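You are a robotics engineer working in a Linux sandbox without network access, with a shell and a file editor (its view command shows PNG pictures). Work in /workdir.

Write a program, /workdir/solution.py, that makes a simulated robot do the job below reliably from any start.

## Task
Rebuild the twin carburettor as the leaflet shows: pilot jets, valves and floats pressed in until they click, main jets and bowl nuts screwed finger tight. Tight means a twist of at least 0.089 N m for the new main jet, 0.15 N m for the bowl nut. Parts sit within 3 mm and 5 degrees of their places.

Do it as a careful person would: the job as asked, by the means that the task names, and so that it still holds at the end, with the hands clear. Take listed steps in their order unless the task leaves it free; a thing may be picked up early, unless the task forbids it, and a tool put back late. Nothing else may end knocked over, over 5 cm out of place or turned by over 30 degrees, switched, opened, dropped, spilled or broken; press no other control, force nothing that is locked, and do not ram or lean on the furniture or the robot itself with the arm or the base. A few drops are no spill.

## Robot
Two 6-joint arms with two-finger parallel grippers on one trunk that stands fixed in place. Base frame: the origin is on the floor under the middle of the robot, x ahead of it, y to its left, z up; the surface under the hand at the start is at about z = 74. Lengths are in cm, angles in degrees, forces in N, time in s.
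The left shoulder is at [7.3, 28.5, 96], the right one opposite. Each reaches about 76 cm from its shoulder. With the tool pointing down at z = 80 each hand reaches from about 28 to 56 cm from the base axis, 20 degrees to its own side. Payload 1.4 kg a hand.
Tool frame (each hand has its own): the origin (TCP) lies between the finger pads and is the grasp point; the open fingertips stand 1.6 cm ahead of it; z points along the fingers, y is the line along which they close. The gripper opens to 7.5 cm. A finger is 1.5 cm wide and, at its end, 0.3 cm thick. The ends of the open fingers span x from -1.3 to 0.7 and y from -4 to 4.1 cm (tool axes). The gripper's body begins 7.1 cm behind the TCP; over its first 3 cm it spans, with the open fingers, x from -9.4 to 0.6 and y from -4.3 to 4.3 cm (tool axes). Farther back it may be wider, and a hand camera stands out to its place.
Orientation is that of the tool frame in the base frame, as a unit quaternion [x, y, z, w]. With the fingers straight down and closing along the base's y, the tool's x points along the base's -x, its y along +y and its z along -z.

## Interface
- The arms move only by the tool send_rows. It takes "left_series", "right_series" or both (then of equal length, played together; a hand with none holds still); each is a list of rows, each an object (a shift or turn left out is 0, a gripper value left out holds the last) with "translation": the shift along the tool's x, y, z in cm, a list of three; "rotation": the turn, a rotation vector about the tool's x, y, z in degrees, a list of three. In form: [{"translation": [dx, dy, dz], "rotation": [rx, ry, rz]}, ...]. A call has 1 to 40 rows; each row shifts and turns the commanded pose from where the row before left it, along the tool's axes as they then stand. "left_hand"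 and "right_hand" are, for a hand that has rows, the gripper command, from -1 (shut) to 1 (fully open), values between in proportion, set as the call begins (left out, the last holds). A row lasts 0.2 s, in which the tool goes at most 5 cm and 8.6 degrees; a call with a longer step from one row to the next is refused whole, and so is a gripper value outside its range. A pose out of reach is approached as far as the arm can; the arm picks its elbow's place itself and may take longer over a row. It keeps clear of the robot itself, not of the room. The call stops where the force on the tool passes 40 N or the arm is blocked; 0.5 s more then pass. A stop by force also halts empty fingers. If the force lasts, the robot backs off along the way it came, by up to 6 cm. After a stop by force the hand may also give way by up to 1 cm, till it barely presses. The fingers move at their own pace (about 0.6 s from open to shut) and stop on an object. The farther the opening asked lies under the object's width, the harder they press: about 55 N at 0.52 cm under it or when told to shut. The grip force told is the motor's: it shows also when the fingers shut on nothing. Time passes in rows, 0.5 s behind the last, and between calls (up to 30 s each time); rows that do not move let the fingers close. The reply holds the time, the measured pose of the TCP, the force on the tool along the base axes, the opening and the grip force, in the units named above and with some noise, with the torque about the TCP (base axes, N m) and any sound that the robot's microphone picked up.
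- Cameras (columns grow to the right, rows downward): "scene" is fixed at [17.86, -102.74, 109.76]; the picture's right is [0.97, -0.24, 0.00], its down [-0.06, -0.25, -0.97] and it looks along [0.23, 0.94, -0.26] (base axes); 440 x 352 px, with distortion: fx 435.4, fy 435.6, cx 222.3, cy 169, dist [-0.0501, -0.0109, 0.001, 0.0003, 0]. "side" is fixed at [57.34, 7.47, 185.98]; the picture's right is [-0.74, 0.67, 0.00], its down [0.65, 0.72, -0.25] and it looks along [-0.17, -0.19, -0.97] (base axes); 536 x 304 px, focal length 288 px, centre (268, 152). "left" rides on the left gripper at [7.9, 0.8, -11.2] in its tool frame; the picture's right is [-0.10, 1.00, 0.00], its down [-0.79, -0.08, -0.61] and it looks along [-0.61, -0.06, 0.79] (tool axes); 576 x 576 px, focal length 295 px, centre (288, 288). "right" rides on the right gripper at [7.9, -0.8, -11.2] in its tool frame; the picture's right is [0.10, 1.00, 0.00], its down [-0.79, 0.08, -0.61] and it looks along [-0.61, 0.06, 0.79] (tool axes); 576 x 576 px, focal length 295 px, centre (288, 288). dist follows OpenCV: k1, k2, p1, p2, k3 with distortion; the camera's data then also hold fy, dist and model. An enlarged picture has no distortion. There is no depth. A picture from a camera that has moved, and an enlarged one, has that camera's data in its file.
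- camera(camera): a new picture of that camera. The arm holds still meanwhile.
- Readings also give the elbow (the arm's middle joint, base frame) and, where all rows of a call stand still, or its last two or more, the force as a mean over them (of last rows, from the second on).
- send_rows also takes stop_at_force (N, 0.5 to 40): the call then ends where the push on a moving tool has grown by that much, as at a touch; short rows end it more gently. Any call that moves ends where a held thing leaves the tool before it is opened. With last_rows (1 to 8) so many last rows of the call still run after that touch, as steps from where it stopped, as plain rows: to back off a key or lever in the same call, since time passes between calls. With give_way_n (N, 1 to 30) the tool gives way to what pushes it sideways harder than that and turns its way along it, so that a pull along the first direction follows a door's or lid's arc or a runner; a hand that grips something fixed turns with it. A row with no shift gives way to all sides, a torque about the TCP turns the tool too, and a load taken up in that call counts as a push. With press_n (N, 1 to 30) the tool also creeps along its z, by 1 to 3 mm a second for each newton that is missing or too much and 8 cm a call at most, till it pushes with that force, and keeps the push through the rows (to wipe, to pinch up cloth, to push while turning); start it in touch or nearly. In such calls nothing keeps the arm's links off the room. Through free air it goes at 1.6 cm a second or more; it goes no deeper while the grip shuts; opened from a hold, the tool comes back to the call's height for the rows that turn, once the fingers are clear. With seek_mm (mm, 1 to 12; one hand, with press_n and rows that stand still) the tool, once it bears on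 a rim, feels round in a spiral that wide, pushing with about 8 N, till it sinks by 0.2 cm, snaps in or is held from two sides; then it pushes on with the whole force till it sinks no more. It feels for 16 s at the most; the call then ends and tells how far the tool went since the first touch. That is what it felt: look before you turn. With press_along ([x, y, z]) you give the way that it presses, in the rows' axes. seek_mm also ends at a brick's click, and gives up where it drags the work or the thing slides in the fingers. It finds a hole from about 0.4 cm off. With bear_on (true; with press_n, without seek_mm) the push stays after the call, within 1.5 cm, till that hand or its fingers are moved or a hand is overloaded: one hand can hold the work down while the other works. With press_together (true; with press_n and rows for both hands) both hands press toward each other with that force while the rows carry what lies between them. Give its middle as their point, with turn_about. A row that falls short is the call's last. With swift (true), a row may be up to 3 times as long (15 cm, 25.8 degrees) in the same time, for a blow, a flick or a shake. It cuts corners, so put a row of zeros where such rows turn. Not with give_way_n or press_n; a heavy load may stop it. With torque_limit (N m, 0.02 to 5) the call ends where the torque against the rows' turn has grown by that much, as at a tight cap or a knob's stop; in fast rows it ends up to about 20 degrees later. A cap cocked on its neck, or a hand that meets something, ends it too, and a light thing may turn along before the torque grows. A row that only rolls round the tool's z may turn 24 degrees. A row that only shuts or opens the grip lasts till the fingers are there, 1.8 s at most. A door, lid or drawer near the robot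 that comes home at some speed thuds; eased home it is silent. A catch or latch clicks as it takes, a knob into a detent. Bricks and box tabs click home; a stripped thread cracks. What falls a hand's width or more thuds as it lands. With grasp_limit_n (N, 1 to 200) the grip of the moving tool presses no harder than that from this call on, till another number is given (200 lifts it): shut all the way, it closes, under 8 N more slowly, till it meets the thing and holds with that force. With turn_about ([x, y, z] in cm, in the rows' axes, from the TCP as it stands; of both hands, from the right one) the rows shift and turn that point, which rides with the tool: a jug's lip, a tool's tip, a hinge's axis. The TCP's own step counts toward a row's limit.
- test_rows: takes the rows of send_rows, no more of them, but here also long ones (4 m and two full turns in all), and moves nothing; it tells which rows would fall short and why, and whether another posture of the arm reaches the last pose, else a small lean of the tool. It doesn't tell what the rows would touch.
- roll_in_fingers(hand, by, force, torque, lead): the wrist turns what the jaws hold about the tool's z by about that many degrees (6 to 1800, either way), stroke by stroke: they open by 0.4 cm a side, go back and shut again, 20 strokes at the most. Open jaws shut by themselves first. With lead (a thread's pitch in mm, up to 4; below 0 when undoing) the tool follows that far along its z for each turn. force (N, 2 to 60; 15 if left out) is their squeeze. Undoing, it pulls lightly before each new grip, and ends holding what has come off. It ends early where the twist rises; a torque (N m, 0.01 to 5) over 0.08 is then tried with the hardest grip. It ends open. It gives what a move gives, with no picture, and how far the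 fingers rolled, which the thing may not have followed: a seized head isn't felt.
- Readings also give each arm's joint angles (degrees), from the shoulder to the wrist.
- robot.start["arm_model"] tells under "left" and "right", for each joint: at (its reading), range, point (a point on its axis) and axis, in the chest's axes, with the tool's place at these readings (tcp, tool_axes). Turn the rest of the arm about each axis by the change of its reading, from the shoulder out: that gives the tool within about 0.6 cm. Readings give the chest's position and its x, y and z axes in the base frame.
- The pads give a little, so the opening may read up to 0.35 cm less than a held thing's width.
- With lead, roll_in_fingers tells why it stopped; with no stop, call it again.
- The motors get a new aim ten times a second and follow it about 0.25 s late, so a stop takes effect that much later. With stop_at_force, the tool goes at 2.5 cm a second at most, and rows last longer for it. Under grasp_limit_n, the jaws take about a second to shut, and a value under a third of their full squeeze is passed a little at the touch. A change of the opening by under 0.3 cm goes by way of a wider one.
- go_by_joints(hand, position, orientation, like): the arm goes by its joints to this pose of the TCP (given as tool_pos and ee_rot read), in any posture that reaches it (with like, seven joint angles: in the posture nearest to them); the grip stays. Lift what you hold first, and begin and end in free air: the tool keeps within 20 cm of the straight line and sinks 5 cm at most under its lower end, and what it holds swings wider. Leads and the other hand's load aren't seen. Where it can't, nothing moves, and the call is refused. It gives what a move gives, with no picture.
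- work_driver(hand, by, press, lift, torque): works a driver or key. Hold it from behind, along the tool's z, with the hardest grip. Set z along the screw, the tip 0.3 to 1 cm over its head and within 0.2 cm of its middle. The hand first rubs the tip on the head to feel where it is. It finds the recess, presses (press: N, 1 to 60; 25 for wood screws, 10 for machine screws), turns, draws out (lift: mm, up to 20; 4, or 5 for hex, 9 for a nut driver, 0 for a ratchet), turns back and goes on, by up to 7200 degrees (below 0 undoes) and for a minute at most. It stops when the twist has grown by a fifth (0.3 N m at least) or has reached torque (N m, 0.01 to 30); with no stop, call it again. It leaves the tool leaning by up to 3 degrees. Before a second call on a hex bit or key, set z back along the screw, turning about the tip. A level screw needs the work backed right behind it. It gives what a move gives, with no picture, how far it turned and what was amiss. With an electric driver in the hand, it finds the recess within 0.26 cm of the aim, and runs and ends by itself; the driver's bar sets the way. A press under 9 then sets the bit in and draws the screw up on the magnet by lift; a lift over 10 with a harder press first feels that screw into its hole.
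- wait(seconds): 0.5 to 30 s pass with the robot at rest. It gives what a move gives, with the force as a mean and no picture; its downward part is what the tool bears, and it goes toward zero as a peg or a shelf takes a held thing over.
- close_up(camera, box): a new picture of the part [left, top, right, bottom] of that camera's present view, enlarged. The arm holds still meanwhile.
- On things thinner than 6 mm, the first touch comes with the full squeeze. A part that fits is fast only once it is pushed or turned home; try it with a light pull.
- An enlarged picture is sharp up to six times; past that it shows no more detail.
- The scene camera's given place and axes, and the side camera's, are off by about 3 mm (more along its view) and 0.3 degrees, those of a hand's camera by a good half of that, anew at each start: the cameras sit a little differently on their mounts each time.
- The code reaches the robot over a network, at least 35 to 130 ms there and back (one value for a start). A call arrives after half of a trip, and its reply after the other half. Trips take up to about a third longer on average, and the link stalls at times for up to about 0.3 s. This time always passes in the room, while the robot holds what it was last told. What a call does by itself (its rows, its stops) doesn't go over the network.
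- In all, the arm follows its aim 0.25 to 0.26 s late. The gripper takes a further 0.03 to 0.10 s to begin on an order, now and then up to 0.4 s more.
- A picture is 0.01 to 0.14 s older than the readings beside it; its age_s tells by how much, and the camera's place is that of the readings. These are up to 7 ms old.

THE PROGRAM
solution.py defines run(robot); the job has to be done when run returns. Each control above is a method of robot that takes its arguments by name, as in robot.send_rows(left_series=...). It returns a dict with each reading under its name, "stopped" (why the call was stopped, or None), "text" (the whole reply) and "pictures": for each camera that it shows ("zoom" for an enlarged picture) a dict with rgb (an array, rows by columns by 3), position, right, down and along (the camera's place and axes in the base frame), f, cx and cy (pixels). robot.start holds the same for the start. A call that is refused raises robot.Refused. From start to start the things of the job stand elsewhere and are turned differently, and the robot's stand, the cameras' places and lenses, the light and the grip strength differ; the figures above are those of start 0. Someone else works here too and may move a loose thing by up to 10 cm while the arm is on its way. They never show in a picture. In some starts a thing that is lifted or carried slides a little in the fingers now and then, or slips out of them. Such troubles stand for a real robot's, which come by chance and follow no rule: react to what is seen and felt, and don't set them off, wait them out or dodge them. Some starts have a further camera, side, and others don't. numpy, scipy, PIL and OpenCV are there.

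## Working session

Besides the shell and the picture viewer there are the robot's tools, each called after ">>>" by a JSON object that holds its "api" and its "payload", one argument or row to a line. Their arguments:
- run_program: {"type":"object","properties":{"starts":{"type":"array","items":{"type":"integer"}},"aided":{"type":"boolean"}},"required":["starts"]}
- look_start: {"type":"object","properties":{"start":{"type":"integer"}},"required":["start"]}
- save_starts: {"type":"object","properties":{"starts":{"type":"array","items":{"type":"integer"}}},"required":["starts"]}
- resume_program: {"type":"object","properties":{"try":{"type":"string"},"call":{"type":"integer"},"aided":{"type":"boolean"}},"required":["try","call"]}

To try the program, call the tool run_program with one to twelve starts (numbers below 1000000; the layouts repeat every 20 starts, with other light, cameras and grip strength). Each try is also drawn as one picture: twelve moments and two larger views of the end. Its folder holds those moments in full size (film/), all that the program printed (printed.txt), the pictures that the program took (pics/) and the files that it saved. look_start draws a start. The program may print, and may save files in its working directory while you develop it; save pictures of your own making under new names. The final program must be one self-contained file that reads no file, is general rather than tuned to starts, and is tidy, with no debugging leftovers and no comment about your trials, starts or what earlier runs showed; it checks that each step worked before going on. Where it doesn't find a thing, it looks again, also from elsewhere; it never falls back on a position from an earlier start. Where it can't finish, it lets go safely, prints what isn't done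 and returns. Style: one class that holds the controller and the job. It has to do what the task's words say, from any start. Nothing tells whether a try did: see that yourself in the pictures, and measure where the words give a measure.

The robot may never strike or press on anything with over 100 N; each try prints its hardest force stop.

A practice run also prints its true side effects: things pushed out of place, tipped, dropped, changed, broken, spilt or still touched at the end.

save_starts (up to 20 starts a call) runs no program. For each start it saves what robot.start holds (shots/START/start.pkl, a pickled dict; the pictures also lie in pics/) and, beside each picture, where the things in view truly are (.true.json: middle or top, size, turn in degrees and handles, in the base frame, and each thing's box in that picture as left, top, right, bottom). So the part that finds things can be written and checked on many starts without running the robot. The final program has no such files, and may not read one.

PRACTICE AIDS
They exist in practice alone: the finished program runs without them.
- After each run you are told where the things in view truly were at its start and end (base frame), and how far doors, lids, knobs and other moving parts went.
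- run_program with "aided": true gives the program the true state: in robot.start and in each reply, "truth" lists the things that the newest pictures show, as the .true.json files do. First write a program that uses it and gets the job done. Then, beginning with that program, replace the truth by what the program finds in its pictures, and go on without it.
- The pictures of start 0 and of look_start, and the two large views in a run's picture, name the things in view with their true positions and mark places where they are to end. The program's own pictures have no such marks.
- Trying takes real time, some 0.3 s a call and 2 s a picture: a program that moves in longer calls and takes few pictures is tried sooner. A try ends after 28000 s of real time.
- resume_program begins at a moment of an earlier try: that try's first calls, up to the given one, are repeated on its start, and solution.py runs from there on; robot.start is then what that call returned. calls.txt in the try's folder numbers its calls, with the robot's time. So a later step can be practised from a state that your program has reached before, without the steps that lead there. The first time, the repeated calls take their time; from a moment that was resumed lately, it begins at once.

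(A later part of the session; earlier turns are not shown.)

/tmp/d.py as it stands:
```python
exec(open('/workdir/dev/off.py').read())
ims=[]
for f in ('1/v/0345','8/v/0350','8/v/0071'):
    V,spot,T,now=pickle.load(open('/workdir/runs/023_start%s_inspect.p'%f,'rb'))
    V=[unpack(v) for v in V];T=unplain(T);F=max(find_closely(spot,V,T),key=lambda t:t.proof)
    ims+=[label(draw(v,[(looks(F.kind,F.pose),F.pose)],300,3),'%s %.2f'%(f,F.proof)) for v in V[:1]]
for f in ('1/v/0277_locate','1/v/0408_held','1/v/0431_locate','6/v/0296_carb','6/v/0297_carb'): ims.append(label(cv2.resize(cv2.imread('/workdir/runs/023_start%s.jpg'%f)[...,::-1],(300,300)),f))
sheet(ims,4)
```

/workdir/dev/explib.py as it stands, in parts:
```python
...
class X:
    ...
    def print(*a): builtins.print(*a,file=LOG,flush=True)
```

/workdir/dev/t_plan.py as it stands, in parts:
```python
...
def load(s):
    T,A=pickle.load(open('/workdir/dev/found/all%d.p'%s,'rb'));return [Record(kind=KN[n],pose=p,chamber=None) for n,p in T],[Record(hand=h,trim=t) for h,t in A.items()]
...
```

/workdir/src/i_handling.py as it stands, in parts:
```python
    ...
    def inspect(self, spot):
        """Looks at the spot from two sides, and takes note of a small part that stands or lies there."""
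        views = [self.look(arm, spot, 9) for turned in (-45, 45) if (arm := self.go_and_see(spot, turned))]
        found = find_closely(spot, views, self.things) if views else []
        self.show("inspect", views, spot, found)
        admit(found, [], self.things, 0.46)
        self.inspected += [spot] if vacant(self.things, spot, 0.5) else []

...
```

```bash
cd /workdir && cat src/j_job.py dev/x_full.py dev/debug.py dev/lg dev/ov; cat dev/off.py
```

```text
    # ------------------------------------------------------------ the job

    def next_carry(self, kind, chamber):
        """The part for this chamber and its next carry; of two parts, each goes where it is the easier to bring."""
        def chain(part, to, relays):
            return best_chain(self.arms.values(), self.others(part), part, self.seat_of(kind, to), relays)

        def trouble(part, to):
            distance = length((part.pose - self.seat_of(kind, to))[:3, 3])
            return min(40, chain(part, to, 0).cost) + distance / 20 - 100 * (distance < 5 and to == chamber)

        parts = self.loose(kind)
        if len(parts) > 1:
            parts.sort(key=lambda part: trouble(part, chamber) - trouble(part, 1 - chamber))
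        for part in parts:
            if carries := chain(part, chamber, 3).carries:
                self.show("plan", part, carries)
                return part, carries[0], len(carries) == 1
        raise RuntimeError(f"no {kind.name} can be brought to its seat")

    def fetch(self, kind, chamber):
        """Brings a part of that kind over its seat; gives the arm that holds it."""
        for _ in range(8):
            part, carry, last = self.next_carry(kind, chamber)
            arm = self.use(carry.hand)
            if not self.pick(arm, part, carry):
                continue
            self.bring(arm, seat_station if last else rest_station, carry.end.pose)
            if last:
                return arm
            self.put_down(arm, carry.end.pose)
        raise RuntimeError(f"the {kind.name} does not get to its seat")

    def install(self, kind, chamber):
        part = next((thing for thing in self.things if thing.kind is kind and thing.chamber == chamber), None)
        if part is None:
            arm = self.fetch(kind, chamber)
            part = arm.held
            self.insert(arm, chamber)
            part.chamber = chamber
        else:
            arm = self.take_head(part) if kind.twist else self.press_again(part)
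        if kind.twist:
            arm = self.screw(arm)
        else:
            self.let_go(arm, kind.release, 3)
        self.check_seated(arm, part)

    def free_hand(self, arm):
        """After a failure: draws the hand up, and sets what it still holds down on a free spot."""
        part = arm.held
        self.send(arm, [arm.tool], rest=8)
        if part and arm.opening < part.width / 2:
            arm.held, self.things = None, self.others(part) if part.chamber is None else self.things
        elif part and (part.chamber is not None or arm.opening > part.width):
            self.let_go(arm, part.kind.release, 2)
        self.send(arm, [forward(arm.hand, within_reach(arm.hand, raised(arm.tool, 3)))], pace=0.8)
        if arm.held:
            self.attempt(self.locate_held, arm)
            station, way = best_refuge(arm, self.others(part))
            self.travel(arm, raised(way.tool, station.lift))
            self.put_down(arm, station.pose)

    def free_hands(self):
        """Tells whether both hands could be emptied and drawn clear."""
        return all([any(self.attempt(self.free_hand, arm) for _ in range(3))
                    for arm in self.arms.values() if arm.held or arm.tool[2, 3] < BENCH + RIM + 8])

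    def attempt(self, step, *arguments):
        """Tells whether the step worked out."""
        try:
            step(*arguments)
        except (RuntimeError, self.robot.Refused) as failure:
            print("Setback:", failure)
            self.trace("SETBACK", failure)
            return False
        return True

    def do_step(self, kind, chamber):
        for attempt in range(8):
            self.trace("=====", kind.name, chamber, attempt)
            count = sum(thing.kind is kind for thing in self.things)
            known = count == 2 and attempt % 3 < 2 if attempt else count > chamber
            if (known or self.attempt(self.search, kind, attempt)) and self.attempt(self.install, kind, chamber):
                self.save(kind, chamber)
                return True
            if not self.free_hands():
                break
        return False

    def rebuild(self):
        steps = list(itertools.product(LEAFLET_ORDER, (0, 1)))
        left = list(itertools.dropwhile(lambda step: self.do_step(*step), steps))
        if not any(arm.held for arm in self.arms.values()):
            self.attempt(self.use, None)
        print("Not done: " + ", ".join(f"{HANDS[chamber]} {kind.name}" for kind, chamber in left) if left
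              else "The carburettor is rebuilt.")


def run(robot):
    Rebuilder(robot).rebuild()
import traceback
RESUME=None;MAXFAILS=4
def run(robot):
    s=Dev(Spy(robot,int(RESUME.split('state_')[1][:4]) if RESUME else 0));s.done=[]
    try:
        if RESUME: s.restore(RESUME)
        s.rebuild()
    except Exception: log('CRASH',traceback.format_exc())
    pickle.dump(s.robot.fr,open('fr.p','wb'))
    s.trace('END',len(s.done),'cpu',time.process_time(),'mem',resource.getrusage(0).ru_maxrss//1024)
import pickle,time,sys,resource
cv2.setNumThreads(1)
np.set_printoptions(precision=2,suppress=True,linewidth=200)
def log(*a):
    if 'runs' in os.getcwd():
        with open('log.txt','a') as f: print(*a,file=f)
    else: print(*a)
def pack(v): return {**{k:x for k,x in vars(v).items() if k not in('rgb','cache','screens')},'jpg':cv2.imencode('.jpg',v.rgb[...,::-1],[cv2.IMWRITE_JPEG_QUALITY,96,cv2.IMWRITE_JPEG_SAMPLING_FACTOR,cv2.IMWRITE_JPEG_SAMPLING_FACTOR_444])[1]}
class Spy:
    def __init__(s,r,n=0):
        s.r=r;s.start=r.start;s.Refused=r.Refused;s.n=n;s.truth={};s.now=[];s.take(r.start);s.cmd={};s.fr=[];s.tag=None
        if n: s.start={**s.wait(seconds=.5),'pictures':pickle.load(open('/workdir/shots/0/start.pkl','rb'))['pictures']}
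    def take(s,o):
        if o.get('truth'): s.now=o['truth']
        for t in o.get('truth') or []: s.truth[t['name'],tuple(np.round(t['centre']))]=t
    def __getattr__(s,name):
        def f(**k):
            o=getattr(s.r,name)(**k);s.n+=1;s.take(o)
            for h in HANDS:
                if h+'_tool_pos' not in o: continue
                rd=lambda o:np.r_[np.c_[Rotation.from_quat(o[h+'_ee_rot']).as_matrix(),o[h+'_tool_pos']],[[0,0,0,1]]]
                c=s.cmd.get(h,rd(s.start))
                for row in k.get(h+'_series',[]): c=nudged(c,row['translation']+row['rotation'])
                s.cmd[h]=rd(o) if o.get('stopped') and h+'_series' in k else c
                if h+'_series' in k: s.fr.append((s.n,h,np.degrees(backward(h,s.cmd[h])),np.degrees(backward(h,rd(o))),len(k[h+'_series']),o[h+'_contact_force'],getattr(s,'tag',None)))
            extra=[l for l in o['text'].split('\n') if not l.startswith(('left','right','chest','clock','taken','head'))]
            extra=[l for l in extra if not l.startswith(('stopped','stops so'))]
            if os.path.exists('/workdir/STOP') or os.path.exists('STOP'): raise Exception('STOP')
            if (extra and name not in('close_up','camera')) or o.get('stopped'): log('   #',s.n,name,o.get('stopped'),extra)
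            return o
        return f
NAMES={'emulsion tube':TUBE,'new pilot jet':PILOT,'float valve':VALVE,'new main jet':MAIN,'carburettor float':FLOAT,'bowl gasket':GASKET,'carburettor bowl':BOWL,'bowl nut':NUT,'twin carburettor':CARB}
def from_truth(truth):
    T=[Record(kind=STAND,pose=np.eye(4),chamber=None)]
    for t in truth:
        k=NAMES.get(t['name'])
        if k:
            T.append(Record(kind=k,pose=shift(*t['centre'][:2],t['foot_top_z'][0])@turn('z',t['yaw'])@shift(0,-k.middle[1]),chamber=None))
            if k is GASKET and t['centre'][2]<78: T.append(Record(kind=TRAY,pose=T[-1].pose@shift(-5,-5.8,-1.8),chamber=None))
    return T
def overlay(v,items,size=400,crop=1.0):
    P=[outline(s,p,v,v.screens,most=500).pixels for s,p in items];A=np.vstack(P+[np.zeros((0,2))])
    lo,w=np.zeros(2),v.rgb.shape[1]
    if crop and len(A)>3: w=min(w,max(np.ptp(A,axis=0))*1.3*crop);lo=np.clip((A.min(0)+A.max(0))/2-w/2,0,v.rgb.shape[1]-w)
    k=size/w;im=cv2.warpAffine(v.rgb,np.array([[k,0,-k*lo[0]],[0,k,-k*lo[1]]]),(size,size),flags=cv2.INTER_CUBIC)
    for pts,c in zip(P,[(255,0,0),(0,255,0),(0,128,255)]*9):
        for p in (pts-lo)*k: cv2.circle(im,(int(round(p[0]*8)),int(round(p[1]*8))),4,c,-1,cv2.LINE_AA,3)
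    return np.ascontiguousarray(im[::-1,::-1])
KINDS={k.name:k for k in LEAFLET_ORDER+(CARB,TRAY,LEAFLET,STAND)}
lean=lambda t:math.degrees(math.atan2(-t[2,0],-t[2,2]))
def plain(things): return [{**vars(t),'kind':t.kind.name} for t in things]
def unplain(L): return [Record(**{**t,'kind':KINDS[t['kind']]}) for t in L]
class Dev(Rebuilder):
    def trace(s,*a): log('%d t%.0f'%(s.robot.n,s.reading['clock']),*[round(float(x),2) if isinstance(x,float) else x for x in a])
    def show(s,tag,*a):
        os.makedirs('v',exist_ok=True);n='v/%04d_%s'%(s.robot.n,tag)
        if tag=='plan':
            return s.trace('PLAN',middle_of(a[0]).round(1),'up %.2f'%a[0].pose[2,2],*['[%s %.0f/%.2f>%.0f/%.2f c%.0f @%s]'%(k.hand[0],lean(k.take.tool),k.take.room,lean(k.leave.tool),k.leave.room,k.cost,k.end.pose[:3,3].round(1)) for k in a[1]])
        if tag=='inspect':
            pickle.dump(([pack(v) for v in a[0]],a[1],plain(s.things),s.robot.now),open(n+'.p','wb'))
            return s.trace('INSPECT',a[1].round(1),len(a[0]),*['%s %.2f %s %s;'%(t.kind.name,t.proof,middle_of(t).round(1),t.pose[:3,2].round(1)) for t in sorted(a[2],key=lambda t:-t.proof)[:3]])
        v,shape,before,f=a
        if v is None: return s.trace(tag,'NO VIEW')
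        c=shift(*shape.points.mean(0));s.trace(tag,(f.pose@c-before@c)[:3,3],offset(before,f.pose)[3:].round(1),'share %.2f len %.1f'%(f.share,f.length))
        cv2.imwrite(n+'.jpg',overlay(v,[(shape,f.pose)])[...,::-1]);pickle.dump((pack(v),before,f.pose,plain(s.things),s.step),open(n+'.p','wb'))
    def rel(s,arm,seat):
        P=arm.tool@arm.held.grip;h=heading(arm.tool[:3,1])-90;R=s.reading
        return '%s h %.2f tilt %.1f F %s Tz %s op %.2f'%(turn('z',-h)[:2,:3]@(P-seat)[:3,3],s.height_over(arm,seat),angle(P[:3,2],seat[:3,2]),R.get(arm.hand+'_mean force',R[arm.hand+'_contact_force']),R[arm.hand+'_ft_torque'][2],arm.opening)
    def attempt(s,step,*a):
        ok=super().attempt(step,*a);s.fails=getattr(s,'fails',0)+(not ok)
        if s.fails>=MAXFAILS: raise Exception('too many setbacks')
        return ok
    def do_step(s,kind,ch):
        s.step=(kind.name,ch)
        return s.step in s.done or super().do_step(kind,ch)
    def save(s,name,ch=None):
        if ch is not None:
            s.done.append(s.step);s.trace('DONE',name.name,ch,'cpu %.0f'%time.process_time(),[(t['centre'],t['tilt']) for t in s.robot.now if NAMES.get(t['name']) is name]);name=name.name.replace(' ','')+str(ch)
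        pickle.dump(dict(arms={h:vars(a) for h,a in s.arms.items()},things=plain(s.things),done=s.done),open('state_%04d_%s.p'%(s.robot.n,name),'wb'))
    def restore(s,f):
        d=pickle.load(open(f,'rb'));s.things=unplain(d['things']);s.carb=[t for t in s.things if t.kind is CARB][0];s.done=d['done']
        for h,a in d['arms'].items(): s.arms[h]=Record(**{'lag':np.zeros(6),**a})
        s.note(s.reading)
def yaw_of(T): return heading(T[:3,1])-90
def START(): return int(os.getcwd().split('start')[-1].split('_')[0])
#!/bin/bash
# dev/lg RUN START FROM TO
awk -v a=$3 -v b=$4 '{n=($1=="#")?$2:$1; if(n+0>=a && n+0<=b) print}' /workdir/runs/$1_start$2/log.txt | sed 's/  */ /g;s/\b0\././g' | cut -c1-${5:-170}
#!/bin/bash
# dev/ov RUN START:n,n ... overlays
r=$1; shift; F=""
for a in "$@"; do s=${a%%:*}; for n in $(echo ${a#*:} | tr , ' '); do F="$F $(ls /workdir/runs/${r}_start$s/v/$(printf %04d $n)_*.jpg)"; done; done
rm -f /workdir/pics/m.jpg; python /workdir/dev/mont.py /workdir/pics/m.jpg 4 380 0 $F
import os,sys,glob
for k in('OMP','OPENBLAS'): os.environ[k+'_NUM_THREADS']='1'
import re
_s=''
for _f in sorted(glob.glob('/workdir/src/*.py')): _s+=re.sub(r'^from [a-z]_\w+ import \*\n','',open(_f).read(),flags=re.M)+'\n'
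_s+=open('/workdir/dev/debug.py').read();open('/tmp/all_%d.py'%os.getpid(),'w').write(_s);exec(compile(_s,'/tmp/all_%d.py'%os.getpid(),'exec'))
def unpack(d):
    v=Record(**d);v.rgb=np.ascontiguousarray(cv2.imdecode(v.jpg,1)[...,::-1]);v.cache={};v.screens=[(hand_shape(round(v.opening,1)),v.tool,.05)];return v
def survey(s):
    d=pickle.load(open(sorted(glob.glob(f'/workdir/runs/*_start{s}/survey.p'))[-1],'rb'));d['views']=[unpack(v) for v in d['views']];return Record(**d)
def draw(v,items,size=576,crop=False):
    P=[outline(s,p,v,[*v.screens,*[(a,b,-.03) for a,b in items if b is not p]],most=700).pixels for s,p in items];A=np.vstack(P+[np.zeros((0,2))])
    lo,w=np.zeros(2),v.rgb.shape[1]
    if crop and len(A)>3: w=max(np.ptp(A,axis=0))*1.25*crop;lo=(A.min(0)+A.max(0))/2-w/2
    k=size/w;im=cv2.warpAffine(v.rgb,np.array([[k,0,-k*lo[0]],[0,k,-k*lo[1]]]),(size,size),flags=cv2.INTER_CUBIC)
    for pts,c in zip(P,[(255,0,0),(0,255,0),(0,128,255),(255,0,255),(0,255,255)]*9):
        for p in (pts-lo)*k: cv2.circle(im,(int(round(p[0]*8)),int(round(p[1]*8))),5,c,-1,cv2.LINE_AA,3)
    return np.ascontiguousarray(im[::-1,::-1])
def label(im,t): cv2.putText(im,str(t),(3,14),0,.45,(0,0,0),3);cv2.putText(im,str(t),(3,14),0,.45,(255,255,0),1);return im
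def sheet(ims,cols,out='/workdir/pics/m.jpg'):
    ims=list(ims);ims+=[ims[0]*0]*(-len(ims)%cols)
    cv2.imwrite(out,np.vstack([np.hstack(ims[i:i+cols]) for i in range(0,len(ims),cols)])[...,::-1],[cv2.IMWRITE_JPEG_QUALITY,90])
```

```bash
cd /workdir && dev/lg 026 6 0 260 170 | grep -v -E "settled|lower" | head -90
```

```text
0 t0 ===== emulsion tube 0 0
54 t97 FOUND ['emulsion tube'] [[40.2, 2.4, 74.6], [63.0, -4.2, 74.6], [68.4, 18.6, 74.6], [61.8, -21.6, 75.4], [61.5, 34.8, 74.6], [64.2, 36.0, 74.6], [62.4, -18.9, 74.6
59 t143 INSPECT [40.2 2.4 74.6] 2 emulsion tube .66 [40. 1.9 74.4] [-.3 -.9 .1]; emulsion tube .59 [39.9 1.8 74.5] [-.2 -1. .2]; emulsion tube .58 [40.2 1.9 74.4] [-.5 -.
59 t143 PLAN [40. 1.9 74.4] up .08 [r 50/-.02>-35/.03 c16 @[56.3 -5.9 84. ]]
61 t150 locate [-.11 .31 -.01] [ .2 .5 -. ] share .63 len 10.0
69 t156 locate [ .09 .32 -.06] [-5.6 -1.2 .7] share .80 len 7.2
72 t159 shut 1.01 31.2 [ .07 -. 2.69]
73 t160 bring 5.98 .03 [ 11. 58. -36. 58. 34. 106.]
76 t170 held [-.02 -.11 .39] [-1. -1.1 -. ] share .88 len 11.5
76 t170 bring 6.36 .0 [ 40. 61. -39. 60. -35. -106.]
79 t185 held [.01 .02 .04] [-.8 -.1 . ] share .80 len 11.9
80 t185 carb [ .05 -.12 -.05] [-.2 -. -.1] share .68 len 98.6
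84 t188 carb [.03 . .01] [.1 . . ] share .68 len 79.7
87 t191 hover [-.01 .07] h 2.71 tilt .1 F [-.4, -.3, -.3] Tz .02 op 1.01
91 t199 press 0 [-.02 .04] h .46 tilt .3 F [-2.11, .63, 2.48] Tz -.05 op 1.01
92 t202 press 3 [.07 .07] h .26 tilt .6 F [-2.49, .82, 6.68] Tz .02 op 1.01
95 t207 rose [.16 .14 3.14] 1.41
96 t207 carb [-.02 -.02 .01] [-. . -.] share .68 len 108.8
97 t207 locate [.05 .05 .11] [ .3 -. -. ] share .75 len 15.9
97 t207 SEATED? [-.01 -.07 .11 .29 -.04 -. ]
97 t207 DONE emulsion tube 0 cpu 34 [([55.8, -5.9, 85.7], 0), ([41.8, -20.9, 75.6], 0)]
97 t207 ===== emulsion tube 1 0
97 t207 PLAN [ 42.2 -20.9 75.6] up 1.00 [r 20/1.50>20/.08 c5 @[ 55.9 -17. 84. ]]
100 t219 locate [-.04 .19 -.11] [-.4 .1 -. ] share .79 len 21.8
106 t224 locate [ .02 -.01 .03] [.1 . . ] share .72 len 22.4
109 t227 shut .99 32.5 [.03 . 2.71]
110 t228 bring 2.44 .04 [ 15. 49. -33. 53. -1. 2.]
112 t232 held [ .13 .02 -.01] [-1.4 -.3 . ] share .71 len 15.5
113 t232 carb [-.11 .11 -.02] [ .1 -. .1] share .71 len 147.6
116 t235 carb [ . -.01 -.02] [ . -. -.] share .72 len 107.2
118 t236 hover [-. -.] h 2.38 tilt .1 F [-1.4, -.2, -1.0] Tz .01 op .99
120 t240 press 0 [-.05 -.03] h -.02 tilt .1 F [1.07, .19, 2.55] Tz .02 op .99
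121 t243 press 3 [-.08 -.04] h -.06 tilt .3 F [-.64, -.24, 2.95] Tz .0 op .97
124 t247 rose [.21 .17 2.98] 1.37
125 t247 carb [-.01 .01 -.03] [ . -. -.] share .69 len 149.6
126 t247 locate [ .01 -.03 .04] [-. -.4 -. ] share .75 len 16.6
126 t247 SEATED? [ . -.03 .04 -.01 -.39 -. ]
126 t247 DONE emulsion tube 1 cpu 35 [([55.8, -5.9, 85.7], 0), ([55.4, -17.0, 85.7], 0)]
126 t247 ===== pilot jet 0 0
126 t247 PLAN [33.3 -.2 75. ] up 1.00 [r 30/1.17>30/.09 c6 @[54.4 -5.9 84. ]]
128 t254 locate [-.07 .06 .03] [-.2 .4 -. ] share .75 len 13.6
132 t257 locate [-.02 .06 -.03] [. . .] share .75 len 13.9
137 t262 shut .7 37.9 [ .01 -. 1.8 ]
138 t264 bring 2.85 .11 [ 28. 45. -21. 36. -8. 13.]
140 t268 held [-.08 -.02 .13] [-.1 -.2 . ] share .74 len 9.4
141 t268 carb [-.01 .02 -.02] [-.1 -. .1] share .75 len 129.2
143 t269 carb [-. .04 .01] [ . -. .] share .76 len 100.4
145 t271 hover [ .04 -.04] h 1.40 tilt .2 F [-.1, -.1, .2] Tz .0 op .70
 # 148 send_rows None ['heard: snap']
148 t278 press 4 [-.14 -.1 ] h -.03 tilt .3 F [-1.14, -.85, 3.96] Tz .02 op .70
151 t282 rose [.28 .15 3.52] 1.1
152 t282 carb [ .01 -.01 .06] [.1 .1 . ] share .72 len 131.6
153 t282 locate [-.12 .04 .05] [-. .4 . ] share .76 len 8.6
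153 t282 SEATED? [-.11 .06 .05 -. .41 . ]
153 t282 DONE pilot jet 0 cpu 38 [([54.0, -5.9, 85.3], 0), ([31.8, -35.6, 75.1], 0)]
153 t282 ===== pilot jet 1 0
153 t282 PLAN [ 32.2 -35.5 75. ] up 1.00 [r 20/1.20>20/.13 c5 @[ 54. -16.8 84.1]]
155 t287 locate [-.04 -.08 .05] [-.2 . -. ] share .79 len 12.2
161 t292 locate [ .06 -.04 .06] [-.1 . . ] share .75 len 13.1
164 t295 shut .7 38.2 [-.03 . 1.73]
165 t297 bring 2.17 .08 [ 16. 45. -23. 49. -5. 12.]
167 t301 held [-.04 -. .07] [-.7 -.2 -. ] share .70 len 8.4
168 t301 carb [-. -.06 -.01] [-.1 -. -.2] share .75 len 111.2
174 t306 carb [-.03 .02 -.01] [. .1 . ] share .75 len 81.0
177 t309 hover [-.04 .05] h 1.42 tilt .1 F [1.0, -.7, .2] Tz -.03 op .70
 # 180 send_rows None ['heard: snap']
180 t315 press 4 [-.13 -. ] h -.00 tilt .3 F [-.23, -.24, 4.55] Tz -.02 op .70
183 t319 rose [.31 .19 3.41] 1.1
184 t319 carb [. .05 .02] [ . -. .1] share .71 len 122.0
185 t319 locate [.01 .01 .01] [ . . -.] share .81 len 8.4
185 t319 SEATED? [ .01 . .01 .01 .01 -. ]
185 t319 DONE pilot jet 1 cpu 39 [([54.0, -5.9, 85.3], 0), ([53.6, -16.9, 85.3], 0)]
185 t319 ===== float valve 0 0
185 t319 PLAN [48.8 15.5 75.4] up 1.00 [r 35/.90>35/.10 c12 @[57.9 -5.9 83.9]]
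187 t336 locate [-.1 -.11 -.05] [ .2 .1 -. ] share .72 len 16.7
191 t339 locate [-.08 .05 .09] [-. -. .] share .71 len 18.8
196 t344 shut .86 40.4 [.06 . 1.58]
197 t346 bring 8.08 .1 [ 28. 52. -30. 38. -17. 26.]
199 t349 held [.17 . .14] [ .4 -.4 . ] share .64 len 15.4
200 t349 carb [ .04 -.01 -.05] [-. -.1 -.1] share .76 len 124.4
203 t353 carb [ .02 -.07 .01] [ . . -.1] share .78 len 88.0
203 t353 hover [.03 .01] h 1.09 tilt .3 F [1.8, 1.3, .5] Tz -.01 op .86
205 t358 press 4 [-.12 -.02] h .50 tilt .4 F [-.71, -.04, 6.86] Tz .0 op .86
206 t361 press 7 [-.2 .04] h .39 tilt .1 F [-1.51, -1.02, 8.51] Tz -.02 op .86
207 t364 press 10 [-.26 .04] h .20 tilt .4 F [-1.05, -.8, 10.88] Tz .04 op .86
208 t366 press 13 [-.38 .03] h .06 tilt .4 F [-.99, -.14, 14.96] Tz -.02 op .86
209 t369 press 16 [-.49 -. ] h -.12 tilt 1.1 F [-.31, -.15, 17.85] Tz -.01 op .86
 # 210 send_rows stopped in row 10 (right hand): the arm was blocked (hand on something outside); the commanded pose is now the measured one ['heard: snap']
210 t372 SETBACK stopped in row 10 (right hand): the arm was blocked (hand on something outside); the commanded pose is now the measured one
 # 212 send_rows None ['heard: pop']
```

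```bash
cd /workdir && dev/lg 026 6 210 420 190 | grep -v -E "settled|lower" | head -70; echo ......; dev/lg 026 6 800 900 170 | grep -v -E "settled" | tail -40
```

```text
 # 210 send_rows stopped in row 10 (right hand): the arm was blocked (hand on something outside); the commanded pose is now the measured one ['heard: snap']
210 t372 SETBACK stopped in row 10 (right hand): the arm was blocked (hand on something outside); the commanded pose is now the measured one
 # 212 send_rows None ['heard: pop']
213 t376 held [1.34 .18 .19] [-2. 19.4 .2] share .34 len 14.1
214 t376 held [1.61 .18 .2 ] [-.5 -.7 -. ] share .26 len 14.2
214 t376 SETBACK the float valve is not seen in the hand
224 t398 rose [-.04 .19 2.8 ] 1.77
225 t398 locate [-.48 .06 .08] [.6 1. . ] share .25 len 18.7
225 t398 SETBACK the float valve did not stay where it was put
227 t402 ===== float valve 0 1
282 t498 FOUND [] []
282 t498 PLAN [38.3 10.2 78.2] up 1.00 [r 30/.97>30/.11 c11 @[57.6 -5.8 84. ]]
284 t529 locate [ .01 -.14 -.1 ] [ .2 . -. ] share .58 len 16.4
288 t532 locate [-.08 -.01 .06] [-.1 -.3 . ] share .60 len 18.0
292 t536 shut .86 30.4 [-.03 . 1.47]
293 t538 bring 7.71 .11 [ 27. 56. -41. 48. -14. 25.]
295 t541 held [ .01 -.01 -.15] [-1.6 1.9 -. ] share .61 len 15.7
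296 t541 carb [-.01 .06 -.15] [-. -.1 .1] share .74 len 123.2
301 t545 carb [-.05 .08 -.02] [ .1 -. .1] share .77 len 90.6
305 t548 hover [.04 .03] h 1.04 tilt .2 F [1.9, .7, -.7] Tz .0 op .86
307 t554 press 4 [-.03 -.13] h .35 tilt .4 F [-.33, -.62, 7.37] Tz .02 op .86
308 t556 press 7 [-.09 -.11] h .19 tilt .1 F [-1.72, -1.1, 8.91] Tz -.02 op .86
 # 309 send_rows None ['heard: snap']
309 t559 press 10 [-.15 -.08] h -.30 tilt .6 F [-.45, -.3, 11.75] Tz .0 op .86
312 t565 rose [.15 .15 3.11] 1.16
313 t565 carb [ .05 -.07 .04] [ . . -.1] share .75 len 124.4
314 t565 locate [-. -. .] [ .1 -. -. ] share .00 len .0
316 t567 carb [ .02 -.05 -.02] [-. . -.1] share .72 len 130.8
317 t567 locate [-.07 .05 -.1 ] [-.3 .1 -. ] share .33 len 4.9
319 t573 carb [ .01 -.13 -.05] [. .1 . ] share .72 len 135.2
320 t573 locate [-.02 -.05 -.03] [-.5 .3 -. ] share .74 len 12.5
320 t573 SEATED? [-.01 -.05 -.03 -.52 .34 -. ]
320 t573 DONE float valve 0 cpu 79 [([57.2, -5.9, 84.8], 1), ([46.7, -49.5, 74.9], 0)]
320 t573 ===== float valve 1 0
320 t573 PLAN [ 47.1 -49.4 74.7] up 1.00 [r 25/.91>25/.13 c9 @[ 57.4 -17. 83.8]]
322 t580 locate [-.1 . .04] [ .2 -.2 -. ] share .70 len 18.1
327 t584 locate [-.04 -.12 .03] [-.1 . . ] share .69 len 18.6
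333 t590 shut .87 29.2 [-.2 -. 1.5]
334 t591 bring 6.82 .11 [ 15. 48. -26. 44. -7. 15.]
336 t594 held [-.11 -.02 .03] [-3.5 .5 -. ] share .68 len 14.4
337 t594 carb [-.03 .03 .1 ] [-. -.1 -.1] share .70 len 122.8
340 t597 carb [-.05 .08 -.06] [ .1 -. .2] share .74 len 81.6
345 t602 hover [.02 .09] h 1.16 tilt .0 F [-3.7, -1.2, .3] Tz .02 op .86
347 t607 press 4 [-.07 -.04] h .44 tilt .1 F [-1.96, -.6, 6.5] Tz .02 op .86
348 t609 press 7 [-.11 -.04] h .25 tilt .1 F [-.22, -.47, 9.68] Tz .01 op .86
349 t612 press 10 [-.17 -.03] h -.01 tilt .2 F [.16, -.06, 11.43] Tz -.03 op .86
 # 350 send_rows None ['heard: snap']
350 t614 press 13 [-.23 -.06] h -.26 tilt .6 F [-1.66, -.65, 13.7] Tz -.07 op .86
353 t621 rose [.09 .05 2.96] 1.16
354 t621 carb [ .09 -.12 .08] [ . -. -.2] share .72 len 125.2
355 t621 locate [-.73 -.18 -.04] [-.1 .1 . ] share .36 len 4.3
357 t623 carb [-.07 .17 -.04] [-.1 . .1] share .68 len 136.0
358 t623 locate [-.14 .05 .13] [.6 .1 . ] share .69 len 8.5
358 t623 SEATED? [-.14 .05 .13 .65 .11 . ]
358 t623 DONE float valve 1 cpu 82 [([57.2, -5.9, 84.8], 1), ([57.0, -16.9, 84.9], 1)]
358 t623 ===== main jet 0 0
358 t623 PLAN [37.8 16.2 77.5] up 1.00 [r 30/.01>30/.06 c10 @[55.9 -5.8 86.5]]
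360 t628 locate [-.07 -.14 -.04] [-.1 .3 1.9] share .74 len 9.6
367 t634 locate [-.17 .18 -.06] [ .1 -.2 .7] share .87 len 9.0
370 t637 shut .8 42.8 [. . 1.1]
371 t639 bring 3.01 .05 [ 26. 48. -30. 42. 1. -3.]
373 t642 held [.11 .06 .04] [-1.6 .2 -1.4] share .70 len 7.7
374 t642 carb [-.01 .05 .01] [. . .2] share .71 len 136.8
377 t644 carb [ .01 -.05 . ] [ . -.1 -.1] share .69 len 115.2
381 t647 hover [-.03 -.09] h .76 tilt .1 F [-.5, -1.0, .4] Tz .01 op .78
383 t650 press 0 [-.04 -.05] h .18 tilt .2 F [-1.9, -.97, -.79] Tz .03 op .78
384 t653 press 3 [-.06 -.04] h .11 tilt .2 F [1.2, .12, 3.99] Tz .0 op .78
387 t659 stroke 60 59.7 [ .12 -.14] h .10 tilt .6 F [-3.7, -.9, 2.3] Tz -.01 op .80
390 t662 rose [-.02 -.05 1.52] 2.09
392 t668 locate [-.02 -.2 .05] [-. .2 1. ] share .71 len 12.9
......
841 t1298 hover [-.01 -.02] h 1.69 tilt .1 F [.8, .2, -.3] Tz -.02 op 5.51
842 t1300 lower 0 [-.06 -.02] h 1.08 tilt .1 F [1.0, -1.1, -1.2] Tz .01 op 5.51
843 t1302 lower 0 [.01 .05] h .46 tilt .2 F [-.5, .2, -.5] Tz .04 op 5.51
844 t1303 lower 0 [ .01 -.01] h .18 tilt .2 F [-.6, .2, -.8] Tz -.01 op 5.51
845 t1304 press 0 [-.03 -.03] h .01 tilt .2 F [.92, -.93, -.72] Tz .02 op 5.51
846 t1308 press 3 [-.08 .01] h -.26 tilt .3 F [.75, -.79, 3.51] Tz .0 op 5.51
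849 t1313 rose [ .13 -.04 2.72] 6.4
850 t1313 carb [ .04 -.02 -.05] [-. .1 .1] share .61 len 174.1
851 t1313 locate [ .05 . -.06] [ .6 -.1 -.4] share .55 len 103.7
851 t1313 SEATED? [ . -.05 -.06 .6 -.12 -.41]
851 t1313 DONE bowl 0 cpu 94 [([55.5, -5.9, 86.7], 0), ([40.2, -49.4, 76.2], 5)]
851 t1313 ===== bowl 1 0
851 t1313 PLAN [ 40.6 -49.3 76.1] up 1.00 [r 15/1.50>20/.46 c5 @[ 55.9 -16.9 85. ]]
854 t1322 locate [ .03 .03 -.03] [.8 1.1 .4] share .52 len 102.2
858 t1326 locate [-.01 .03 .02] [ .6 .5 -.3] share .55 len 94.7
862 t1330 shut 5.57 26.2 [. .03 1.83]
863 t1331 bring 3.35 .48 [ 15. 50. -35. 56. -6. 15.]
865 t1336 held [ . -.01 .03] [-.1 -.1 -.3] share .54 len 103.0
866 t1336 carb [-.12 -.1 -.23] [-.2 -. -.1] share .58 len 252.0
869 t1338 carb [-.02 .15 -.02] [ .1 . -.1] share .61 len 216.7
873 t1341 hover [.05 .02] h 1.76 tilt .1 F [1.2, 1.1, -.7] Tz .02 op 5.57
874 t1342 lower 0 [-.05 -.05] h 1.33 tilt .2 F [.0, -.1, -1.0] Tz .01 op 5.57
875 t1344 lower 0 [-.03 -.01] h .78 tilt .0 F [1.1, .2, .0] Tz .01 op 5.57
876 t1345 lower 0 [-.05 .01] h .19 tilt .1 F [.2, -.4, -1.4] Tz .01 op 5.57
877 t1347 press 0 [-.03 -.04] h .08 tilt .0 F [-2.45, -.8, -1.22] Tz -.01 op 5.57
878 t1350 press 3 [-.06 .04] h -.04 tilt .3 F [-2.16, -.8, 2.26] Tz -.03 op 5.57
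881 t1354 rose [.3 .13 3.19] 6.37
882 t1354 carb [-.04 .05 -.02] [-. .1 .2] share .61 len 206.6
883 t1354 locate [-.02 . .15] [-2.4 -.3 .1] share .54 len 106.2
883 t1354 SEATED? [ . .03 .15 -2.38 -.29 .15]
883 t1354 DONE bowl 1 cpu 94 [([55.5, -5.9, 86.7], 0), ([55.3, -16.8, 86.7], 0)]
883 t1354 ===== bowl nut 0 0
883 t1354 PLAN [42.1 -.2 75.8] up 1.00 [r 30/1.50>30/.16 c6 @[55.9 -5.8 85.4]]
885 t1359 locate [-.07 .07 -.09] [-.2 -.4 .3] share .76 len 36.6
890 t1363 locate [.01 .04 .04] [ . -.2 .2] share .78 len 37.4
895 t1368 shut 1.6 27.3 [.06 . 3.5 ]
896 t1370 bring 2.87 .2 [ 26. 48. -34. 46. 2. -3.]
 # 897 send_rows stopped in row 3 (right hand): the held thing left the tool; the commanded pose is now the measured one []
897 t1371 SETBACK stopped in row 3 (right hand): the held thing left the tool; the commanded pose is now the measured one
897 t1371 END 14 cpu 95.08 mem 246
```

```bash
cd /workdir && ls runs/026_start6 | grep -v state_; grep DONE runs/026_start6/log.txt | cut -c1-170; tail -5 runs/026_start6/printed.txt | cut -c1-600
```

```text
calls.txt
film
film.png
fr.p
log.txt
pics
printed.txt
solution.py
v
97 t207 DONE emulsion tube 0 cpu 34 [([55.8, -5.9, 85.7], 0), ([41.8, -20.9, 75.6], 0)]
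126 t247 DONE emulsion tube 1 cpu 35 [([55.8, -5.9, 85.7], 0), ([55.4, -17.0, 85.7], 0)]
153 t282 DONE pilot jet 0 cpu 38 [([54.0, -5.9, 85.3], 0), ([31.8, -35.6, 75.1], 0)]
185 t319 DONE pilot jet 1 cpu 39 [([54.0, -5.9, 85.3], 0), ([53.6, -16.9, 85.3], 0)]
320 t573 DONE float valve 0 cpu 79 [([57.2, -5.9, 84.8], 1), ([46.7, -49.5, 74.9], 0)]
358 t623 DONE float valve 1 cpu 82 [([57.2, -5.9, 84.8], 1), ([57.0, -16.9, 84.9], 1)]
526 t868 DONE main jet 0 cpu 86 [([55.5, -5.9, 87.4], 0), ([37.2, -33.8, 77.5], 0)]
684 t1092 DONE main jet 1 cpu 90 [([55.5, -5.9, 87.4], 0), ([55.3, -16.9, 87.4], 0)]
714 t1138 DONE float 0 cpu 90 [([55.7, -5.9, 85.2], 0), ([39.9, -12.7, 75.2], 0)]
745 t1180 DONE float 1 cpu 91 [([55.7, -5.9, 85.2], 0), ([55.5, -16.9, 85.2], 0)]
774 t1214 DONE gasket 0 cpu 92 [([55.5, -5.8, 84.9], 0), ([52.8, -41.0, 75.9], 0)]
818 t1268 DONE gasket 1 cpu 93 [([55.5, -5.8, 84.9], 0), ([55.3, -16.9, 84.9], 0)]
851 t1313 DONE bowl 0 cpu 94 [([55.5, -5.9, 86.7], 0), ([40.2, -49.4, 76.2], 5)]
883 t1354 DONE bowl 1 cpu 94 [([55.5, -5.9, 86.7], 0), ([55.3, -16.8, 86.7], 0)]
Setback: stopped in row 10 (right hand): the arm was blocked (hand on something outside); the commanded pose is now the measured one
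Setback: the float valve is not seen in the hand
Setback: the float valve did not stay where it was put
Setback: stopped in row 3 (right hand): the held thing left the tool; the commanded pose is now the measured one
```

```bash
cd /workdir && ls runs/026_start6/film; python -c "
import cv2
im=cv2.imread('runs/026_start6/film.png');print(im.shape)
h=im.shape[0]
cv2.imwrite('pics/m.jpg',im[int(h*.55):],[cv2.IMWRITE_JPEG_QUALITY,88])"
```

```text
00_0s.png
01_52s.png
02_132s.png
03_169s.png
04_240s.png
05_336s.png
06_472s.png
07_655s.png
08_900s.png
09_1052s.png
10_1229s.png
11_1371s.png
(1000, 1280, 3)
```

View /workdir/pics/m.jpg

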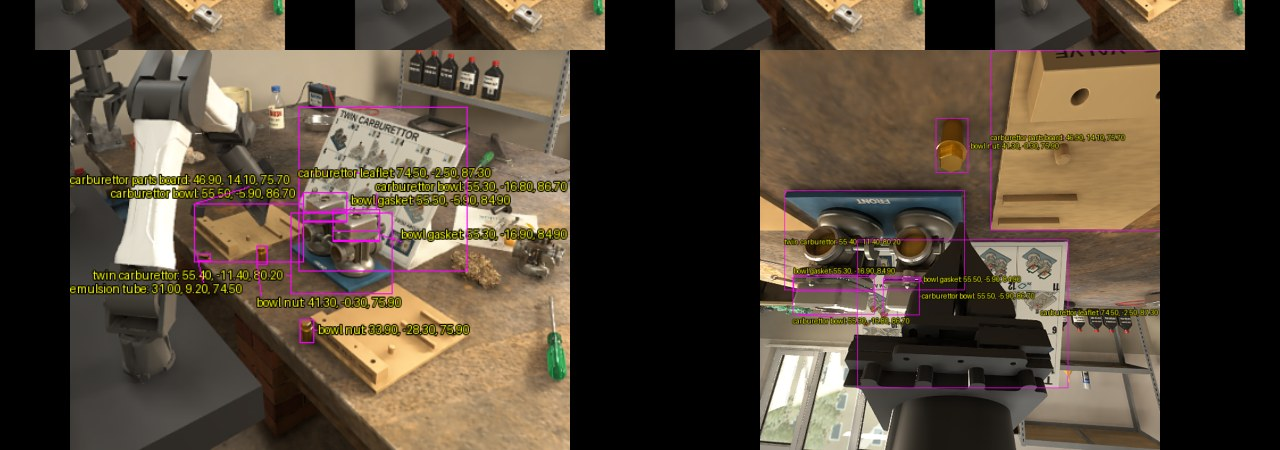

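```bash
cd /workdir && python - <<'E'
import json,glob
for f in sorted(glob.glob('shots/6/pics/*.true.json')):
    d=json.load(open(f))
    d=d if isinstance(d,list) else d.get('things',d)
    print(f,[(t['name'],t['centre']) for t in d if 'tube' in t['name'] or 'main' in t['name']])
import pickle
for f in sorted(glob.glob('runs/026_start6/v/*inspect.p')):
    d=pickle.load(open(f,'rb'));print(f,[(t['name'],t['centre']) for t in d[3] if 'tube' in t['name']])
E
ls runs/026_start6/pics | head -5; ls runs/026_start6/pics | wc -l;  dev/lg 026 6 500 530 170 | grep -v -E "settled|lower"
```

```text
shots/6/pics/000_left.true.json [('emulsion tube', [39.5, 2.1, 74.5]), ('emulsion tube', [41.8, -20.9, 75.6]), ('new main jet', [37.2, 16.2, 77.5]), ('new main jet', [37.2, -33.8, 77.5])]
shots/6/pics/000_right.true.json [('emulsion tube', [39.5, 2.1, 74.5]), ('emulsion tube', [41.8, -20.9, 75.6]), ('new main jet', [37.2, 16.2, 77.5]), ('new main jet', [37.2, -33.8, 77.5])]
shots/6/pics/000_scene.true.json [('emulsion tube', [39.5, 2.1, 74.5]), ('emulsion tube', [41.8, -20.9, 75.6]), ('new main jet', [37.2, 16.2, 77.5]), ('new main jet', [37.2, -33.8, 77.5])]
shots/6/pics/000_side.true.json [('emulsion tube', [39.5, 2.1, 74.5]), ('emulsion tube', [41.8, -20.9, 75.6]), ('new main jet', [37.2, 16.2, 77.5]), ('new main jet', [37.2, -33.8, 77.5])]
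runs/026_start6/v/0059_inspect.p [('emulsion tube', [39.5, 2.1, 74.5]), ('emulsion tube', [41.8, -20.9, 75.6])]
000_left.json
000_left.png
000_right.json
000_right.png
000_scene.json
448
504 t834 shut .78 45.7 [.01 . .99]
506 t840 stroke 120 119.21 [-.24 -.08] h .15 tilt .6 F [-3.2, -2.4, .3] Tz .09 op .78
509 t843 rose [-.04 .06 1.75] 2.07
511 t849 locate [ .02 -.33 -.26] [-. .3 .2] share .75 len 12.6
513 t851 locate [-.02 .04 -.05] [.1 .1 .5] share .70 len 12.8
517 t856 shut .78 45.5 [-.06 -. 1.08]
 # 519 send_rows stopped in row 25 (right hand): the torque grew by the amount asked; the commanded pose is now the measured one []
520 t864 tighten 123.4 .23 .8
521 t865 tighten 126.4 .23 .8
521 t865 stroke 125 125.17 [-.14 -.12] h -.18 tilt .9 F [.78, -1.21, 1.26] Tz .23 op .80
524 t868 rose [.23 .17 1.97] 2.09
525 t868 carb [-.02 .06 -.02] [-. -. .1] share .71 len 187.6
526 t868 locate [-.09 .06 -.01] [-.2 -.2 4.6] share .65 len 12.4
526 t868 SEATED? [-.11 -.01 -.01 -.23 -.16 4.55]
526 t868 DONE main jet 0 cpu 86 [([55.5, -5.9, 87.4], 0), ([37.2, -33.8, 77.5], 0)]
526 t868 ===== main jet 1 0
526 t868 PLAN [ 37.6 -33.7 77.4] up 1.00 [r 20/.06>20/.09 c8 @[ 55.7 -16.7 86.5]]
528 t874 locate [-.07 .13 .1 ] [-.2 -.1 1.8] share .83 len 10.6
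```

```bash
cd /workdir && rm -f pics/m.jpg && python - <<'E'
import cv2,glob,numpy as np
ims=[]
for f in sorted(glob.glob('runs/026_start6/film/*.png')):
    im=cv2.imread(f);c=cv2.resize(im[150:250,110:230],(360,300),interpolation=cv2.INTER_CUBIC);cv2.putText(c,f[-12:],(5,15),0,.5,(0,255,255),1);ims.append(c)
print(im.shape)
cv2.imwrite('pics/m.jpg',np.vstack([np.hstack(ims[i:i+4]) for i in (0,4,8)]))
E
ls runs/026_start6/pics | tail -8; tail -3 runs/026_start6/calls.txt | cut -c1-300
```

```text
(400, 640, 3)
935_zoom.json
935_zoom.png
936_zoom.json
936_zoom.png
938_zoom.json
938_zoom.png
944_zoom.json
944_zoom.png
895 1368.0 s send_rows
896 1369.5 s send_rows
897 1370.6 s send_rows
```

View /workdir/pics/m.jpg

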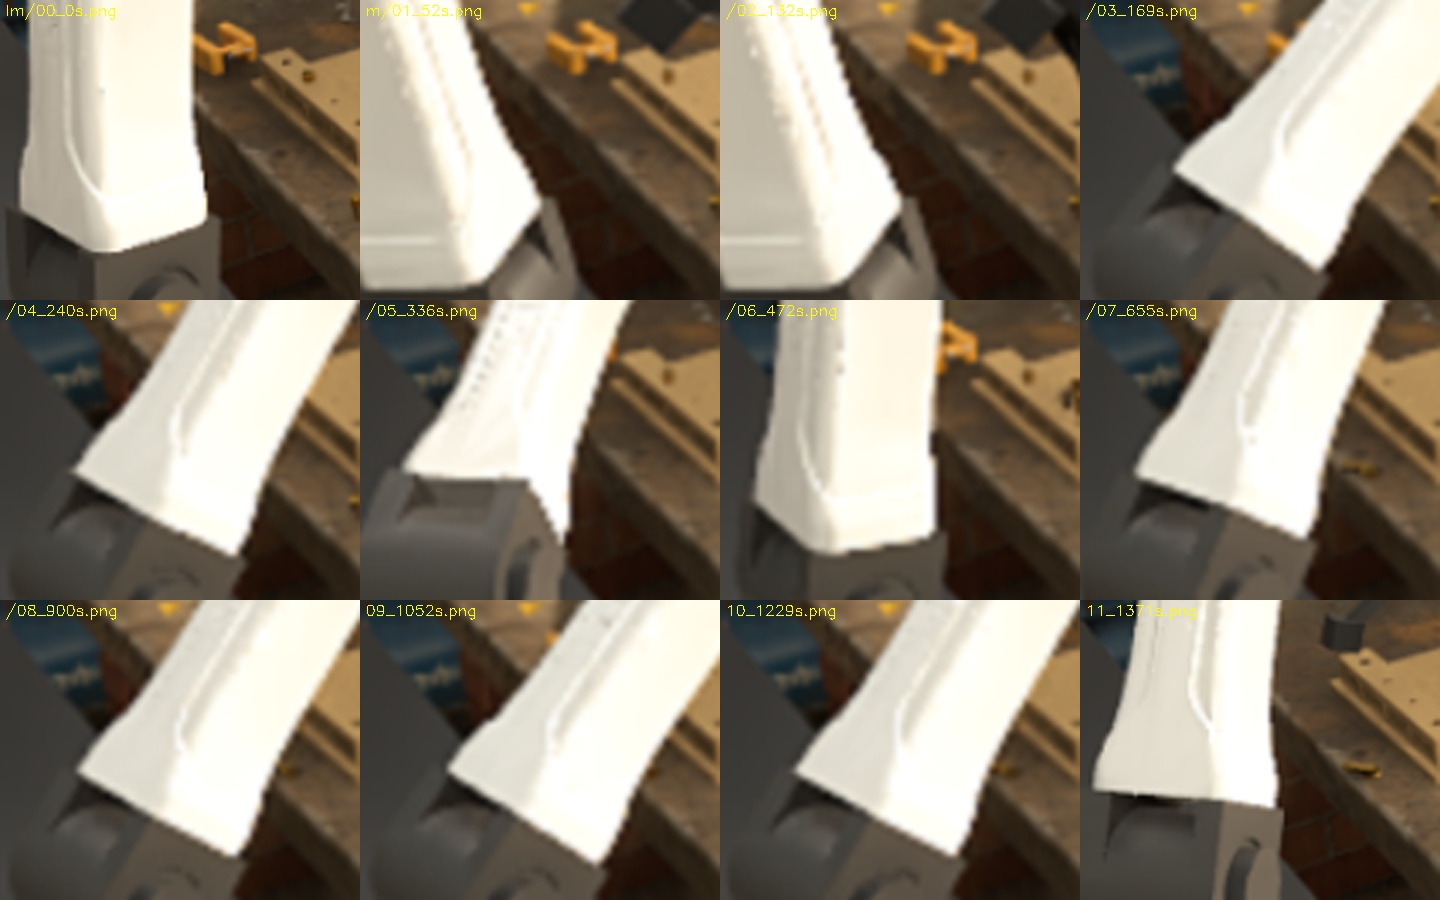

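```bash
cd /workdir && ls runs/026_start6/v | grep carb.jpg | tr '\n' ' ' ; cat dev/pv.py; rm -f pics/m.jpg; python dev/pv.py 026_6:200,296,313,319,337,357,374,525 2>&1 | tail -3
```

```text
0080_carb.jpg 0084_carb.jpg 0096_carb.jpg 0113_carb.jpg 0116_carb.jpg 0125_carb.jpg 0141_carb.jpg 0143_carb.jpg 0152_carb.jpg 0168_carb.jpg 0174_carb.jpg 0184_carb.jpg 0200_carb.jpg 0203_carb.jpg 0296_carb.jpg 0301_carb.jpg 0313_carb.jpg 0316_carb.jpg 0319_carb.jpg 0337_carb.jpg 0340_carb.jpg 0354_carb.jpg 0357_carb.jpg 0374_carb.jpg 0377_carb.jpg 0525_carb.jpg 0540_carb.jpg 0543_carb.jpg 0683_carb.jpg 0701_carb.jpg 0704_carb.jpg 0713_carb.jpg 0729_carb.jpg 0733_carb.jpg 0744_carb.jpg 0758_carb.jpg 0763_carb.jpg 0773_carb.jpg 0785_carb.jpg 0789_carb.jpg 0804_carb.jpg 0817_carb.jpg 0836_carb.jpg 0839_carb.jpg 0850_carb.jpg 0866_carb.jpg 0869_carb.jpg 0882_carb.jpg # pv.py RUN START n n n ... : full pictures with the tool pose
exec(open('/workdir/dev/off.py').read())
ims=[]
for a in sys.argv[2:]:
    s,ns=a.split(':')
    for n in ns.split(','):
        f=glob.glob('/workdir/runs/%s_start%s/v/%04d_*.p'%(sys.argv[1],s,int(n)))[0];d=pickle.load(open(f,'rb'));v=unpack(d[0]);C=[t for t in d[3] if t['kind']=='carburettor'][0]['pose']
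        print(s,n,v.hand,'pad',apply(v.tool,PAD).round(2),'in carb',apply(inverse(C)@v.tool,PAD).round(2),'op',v.opening,'lean %.0f'%lean(v.tool),'q',np.degrees(v.joints).round())
        ims.append(label(np.ascontiguousarray(cv2.resize(v.rgb,(380,380),interpolation=cv2.INTER_AREA)[::-1,::-1]),s+' '+os.path.basename(f)))
sheet(ims,min(4,len(ims)))
    ~~~~~^^^^^^^^^^^^^^^^^^^^^
  File "<string>", line 21, in sheet
IndexError: list index out of range
```

```bash
cd /workdir && rm -f pics/m.jpg; python dev/pv.py 026 6:200,296,313,319,337,357,374,525 >/dev/null
```

```text
(no output)
```

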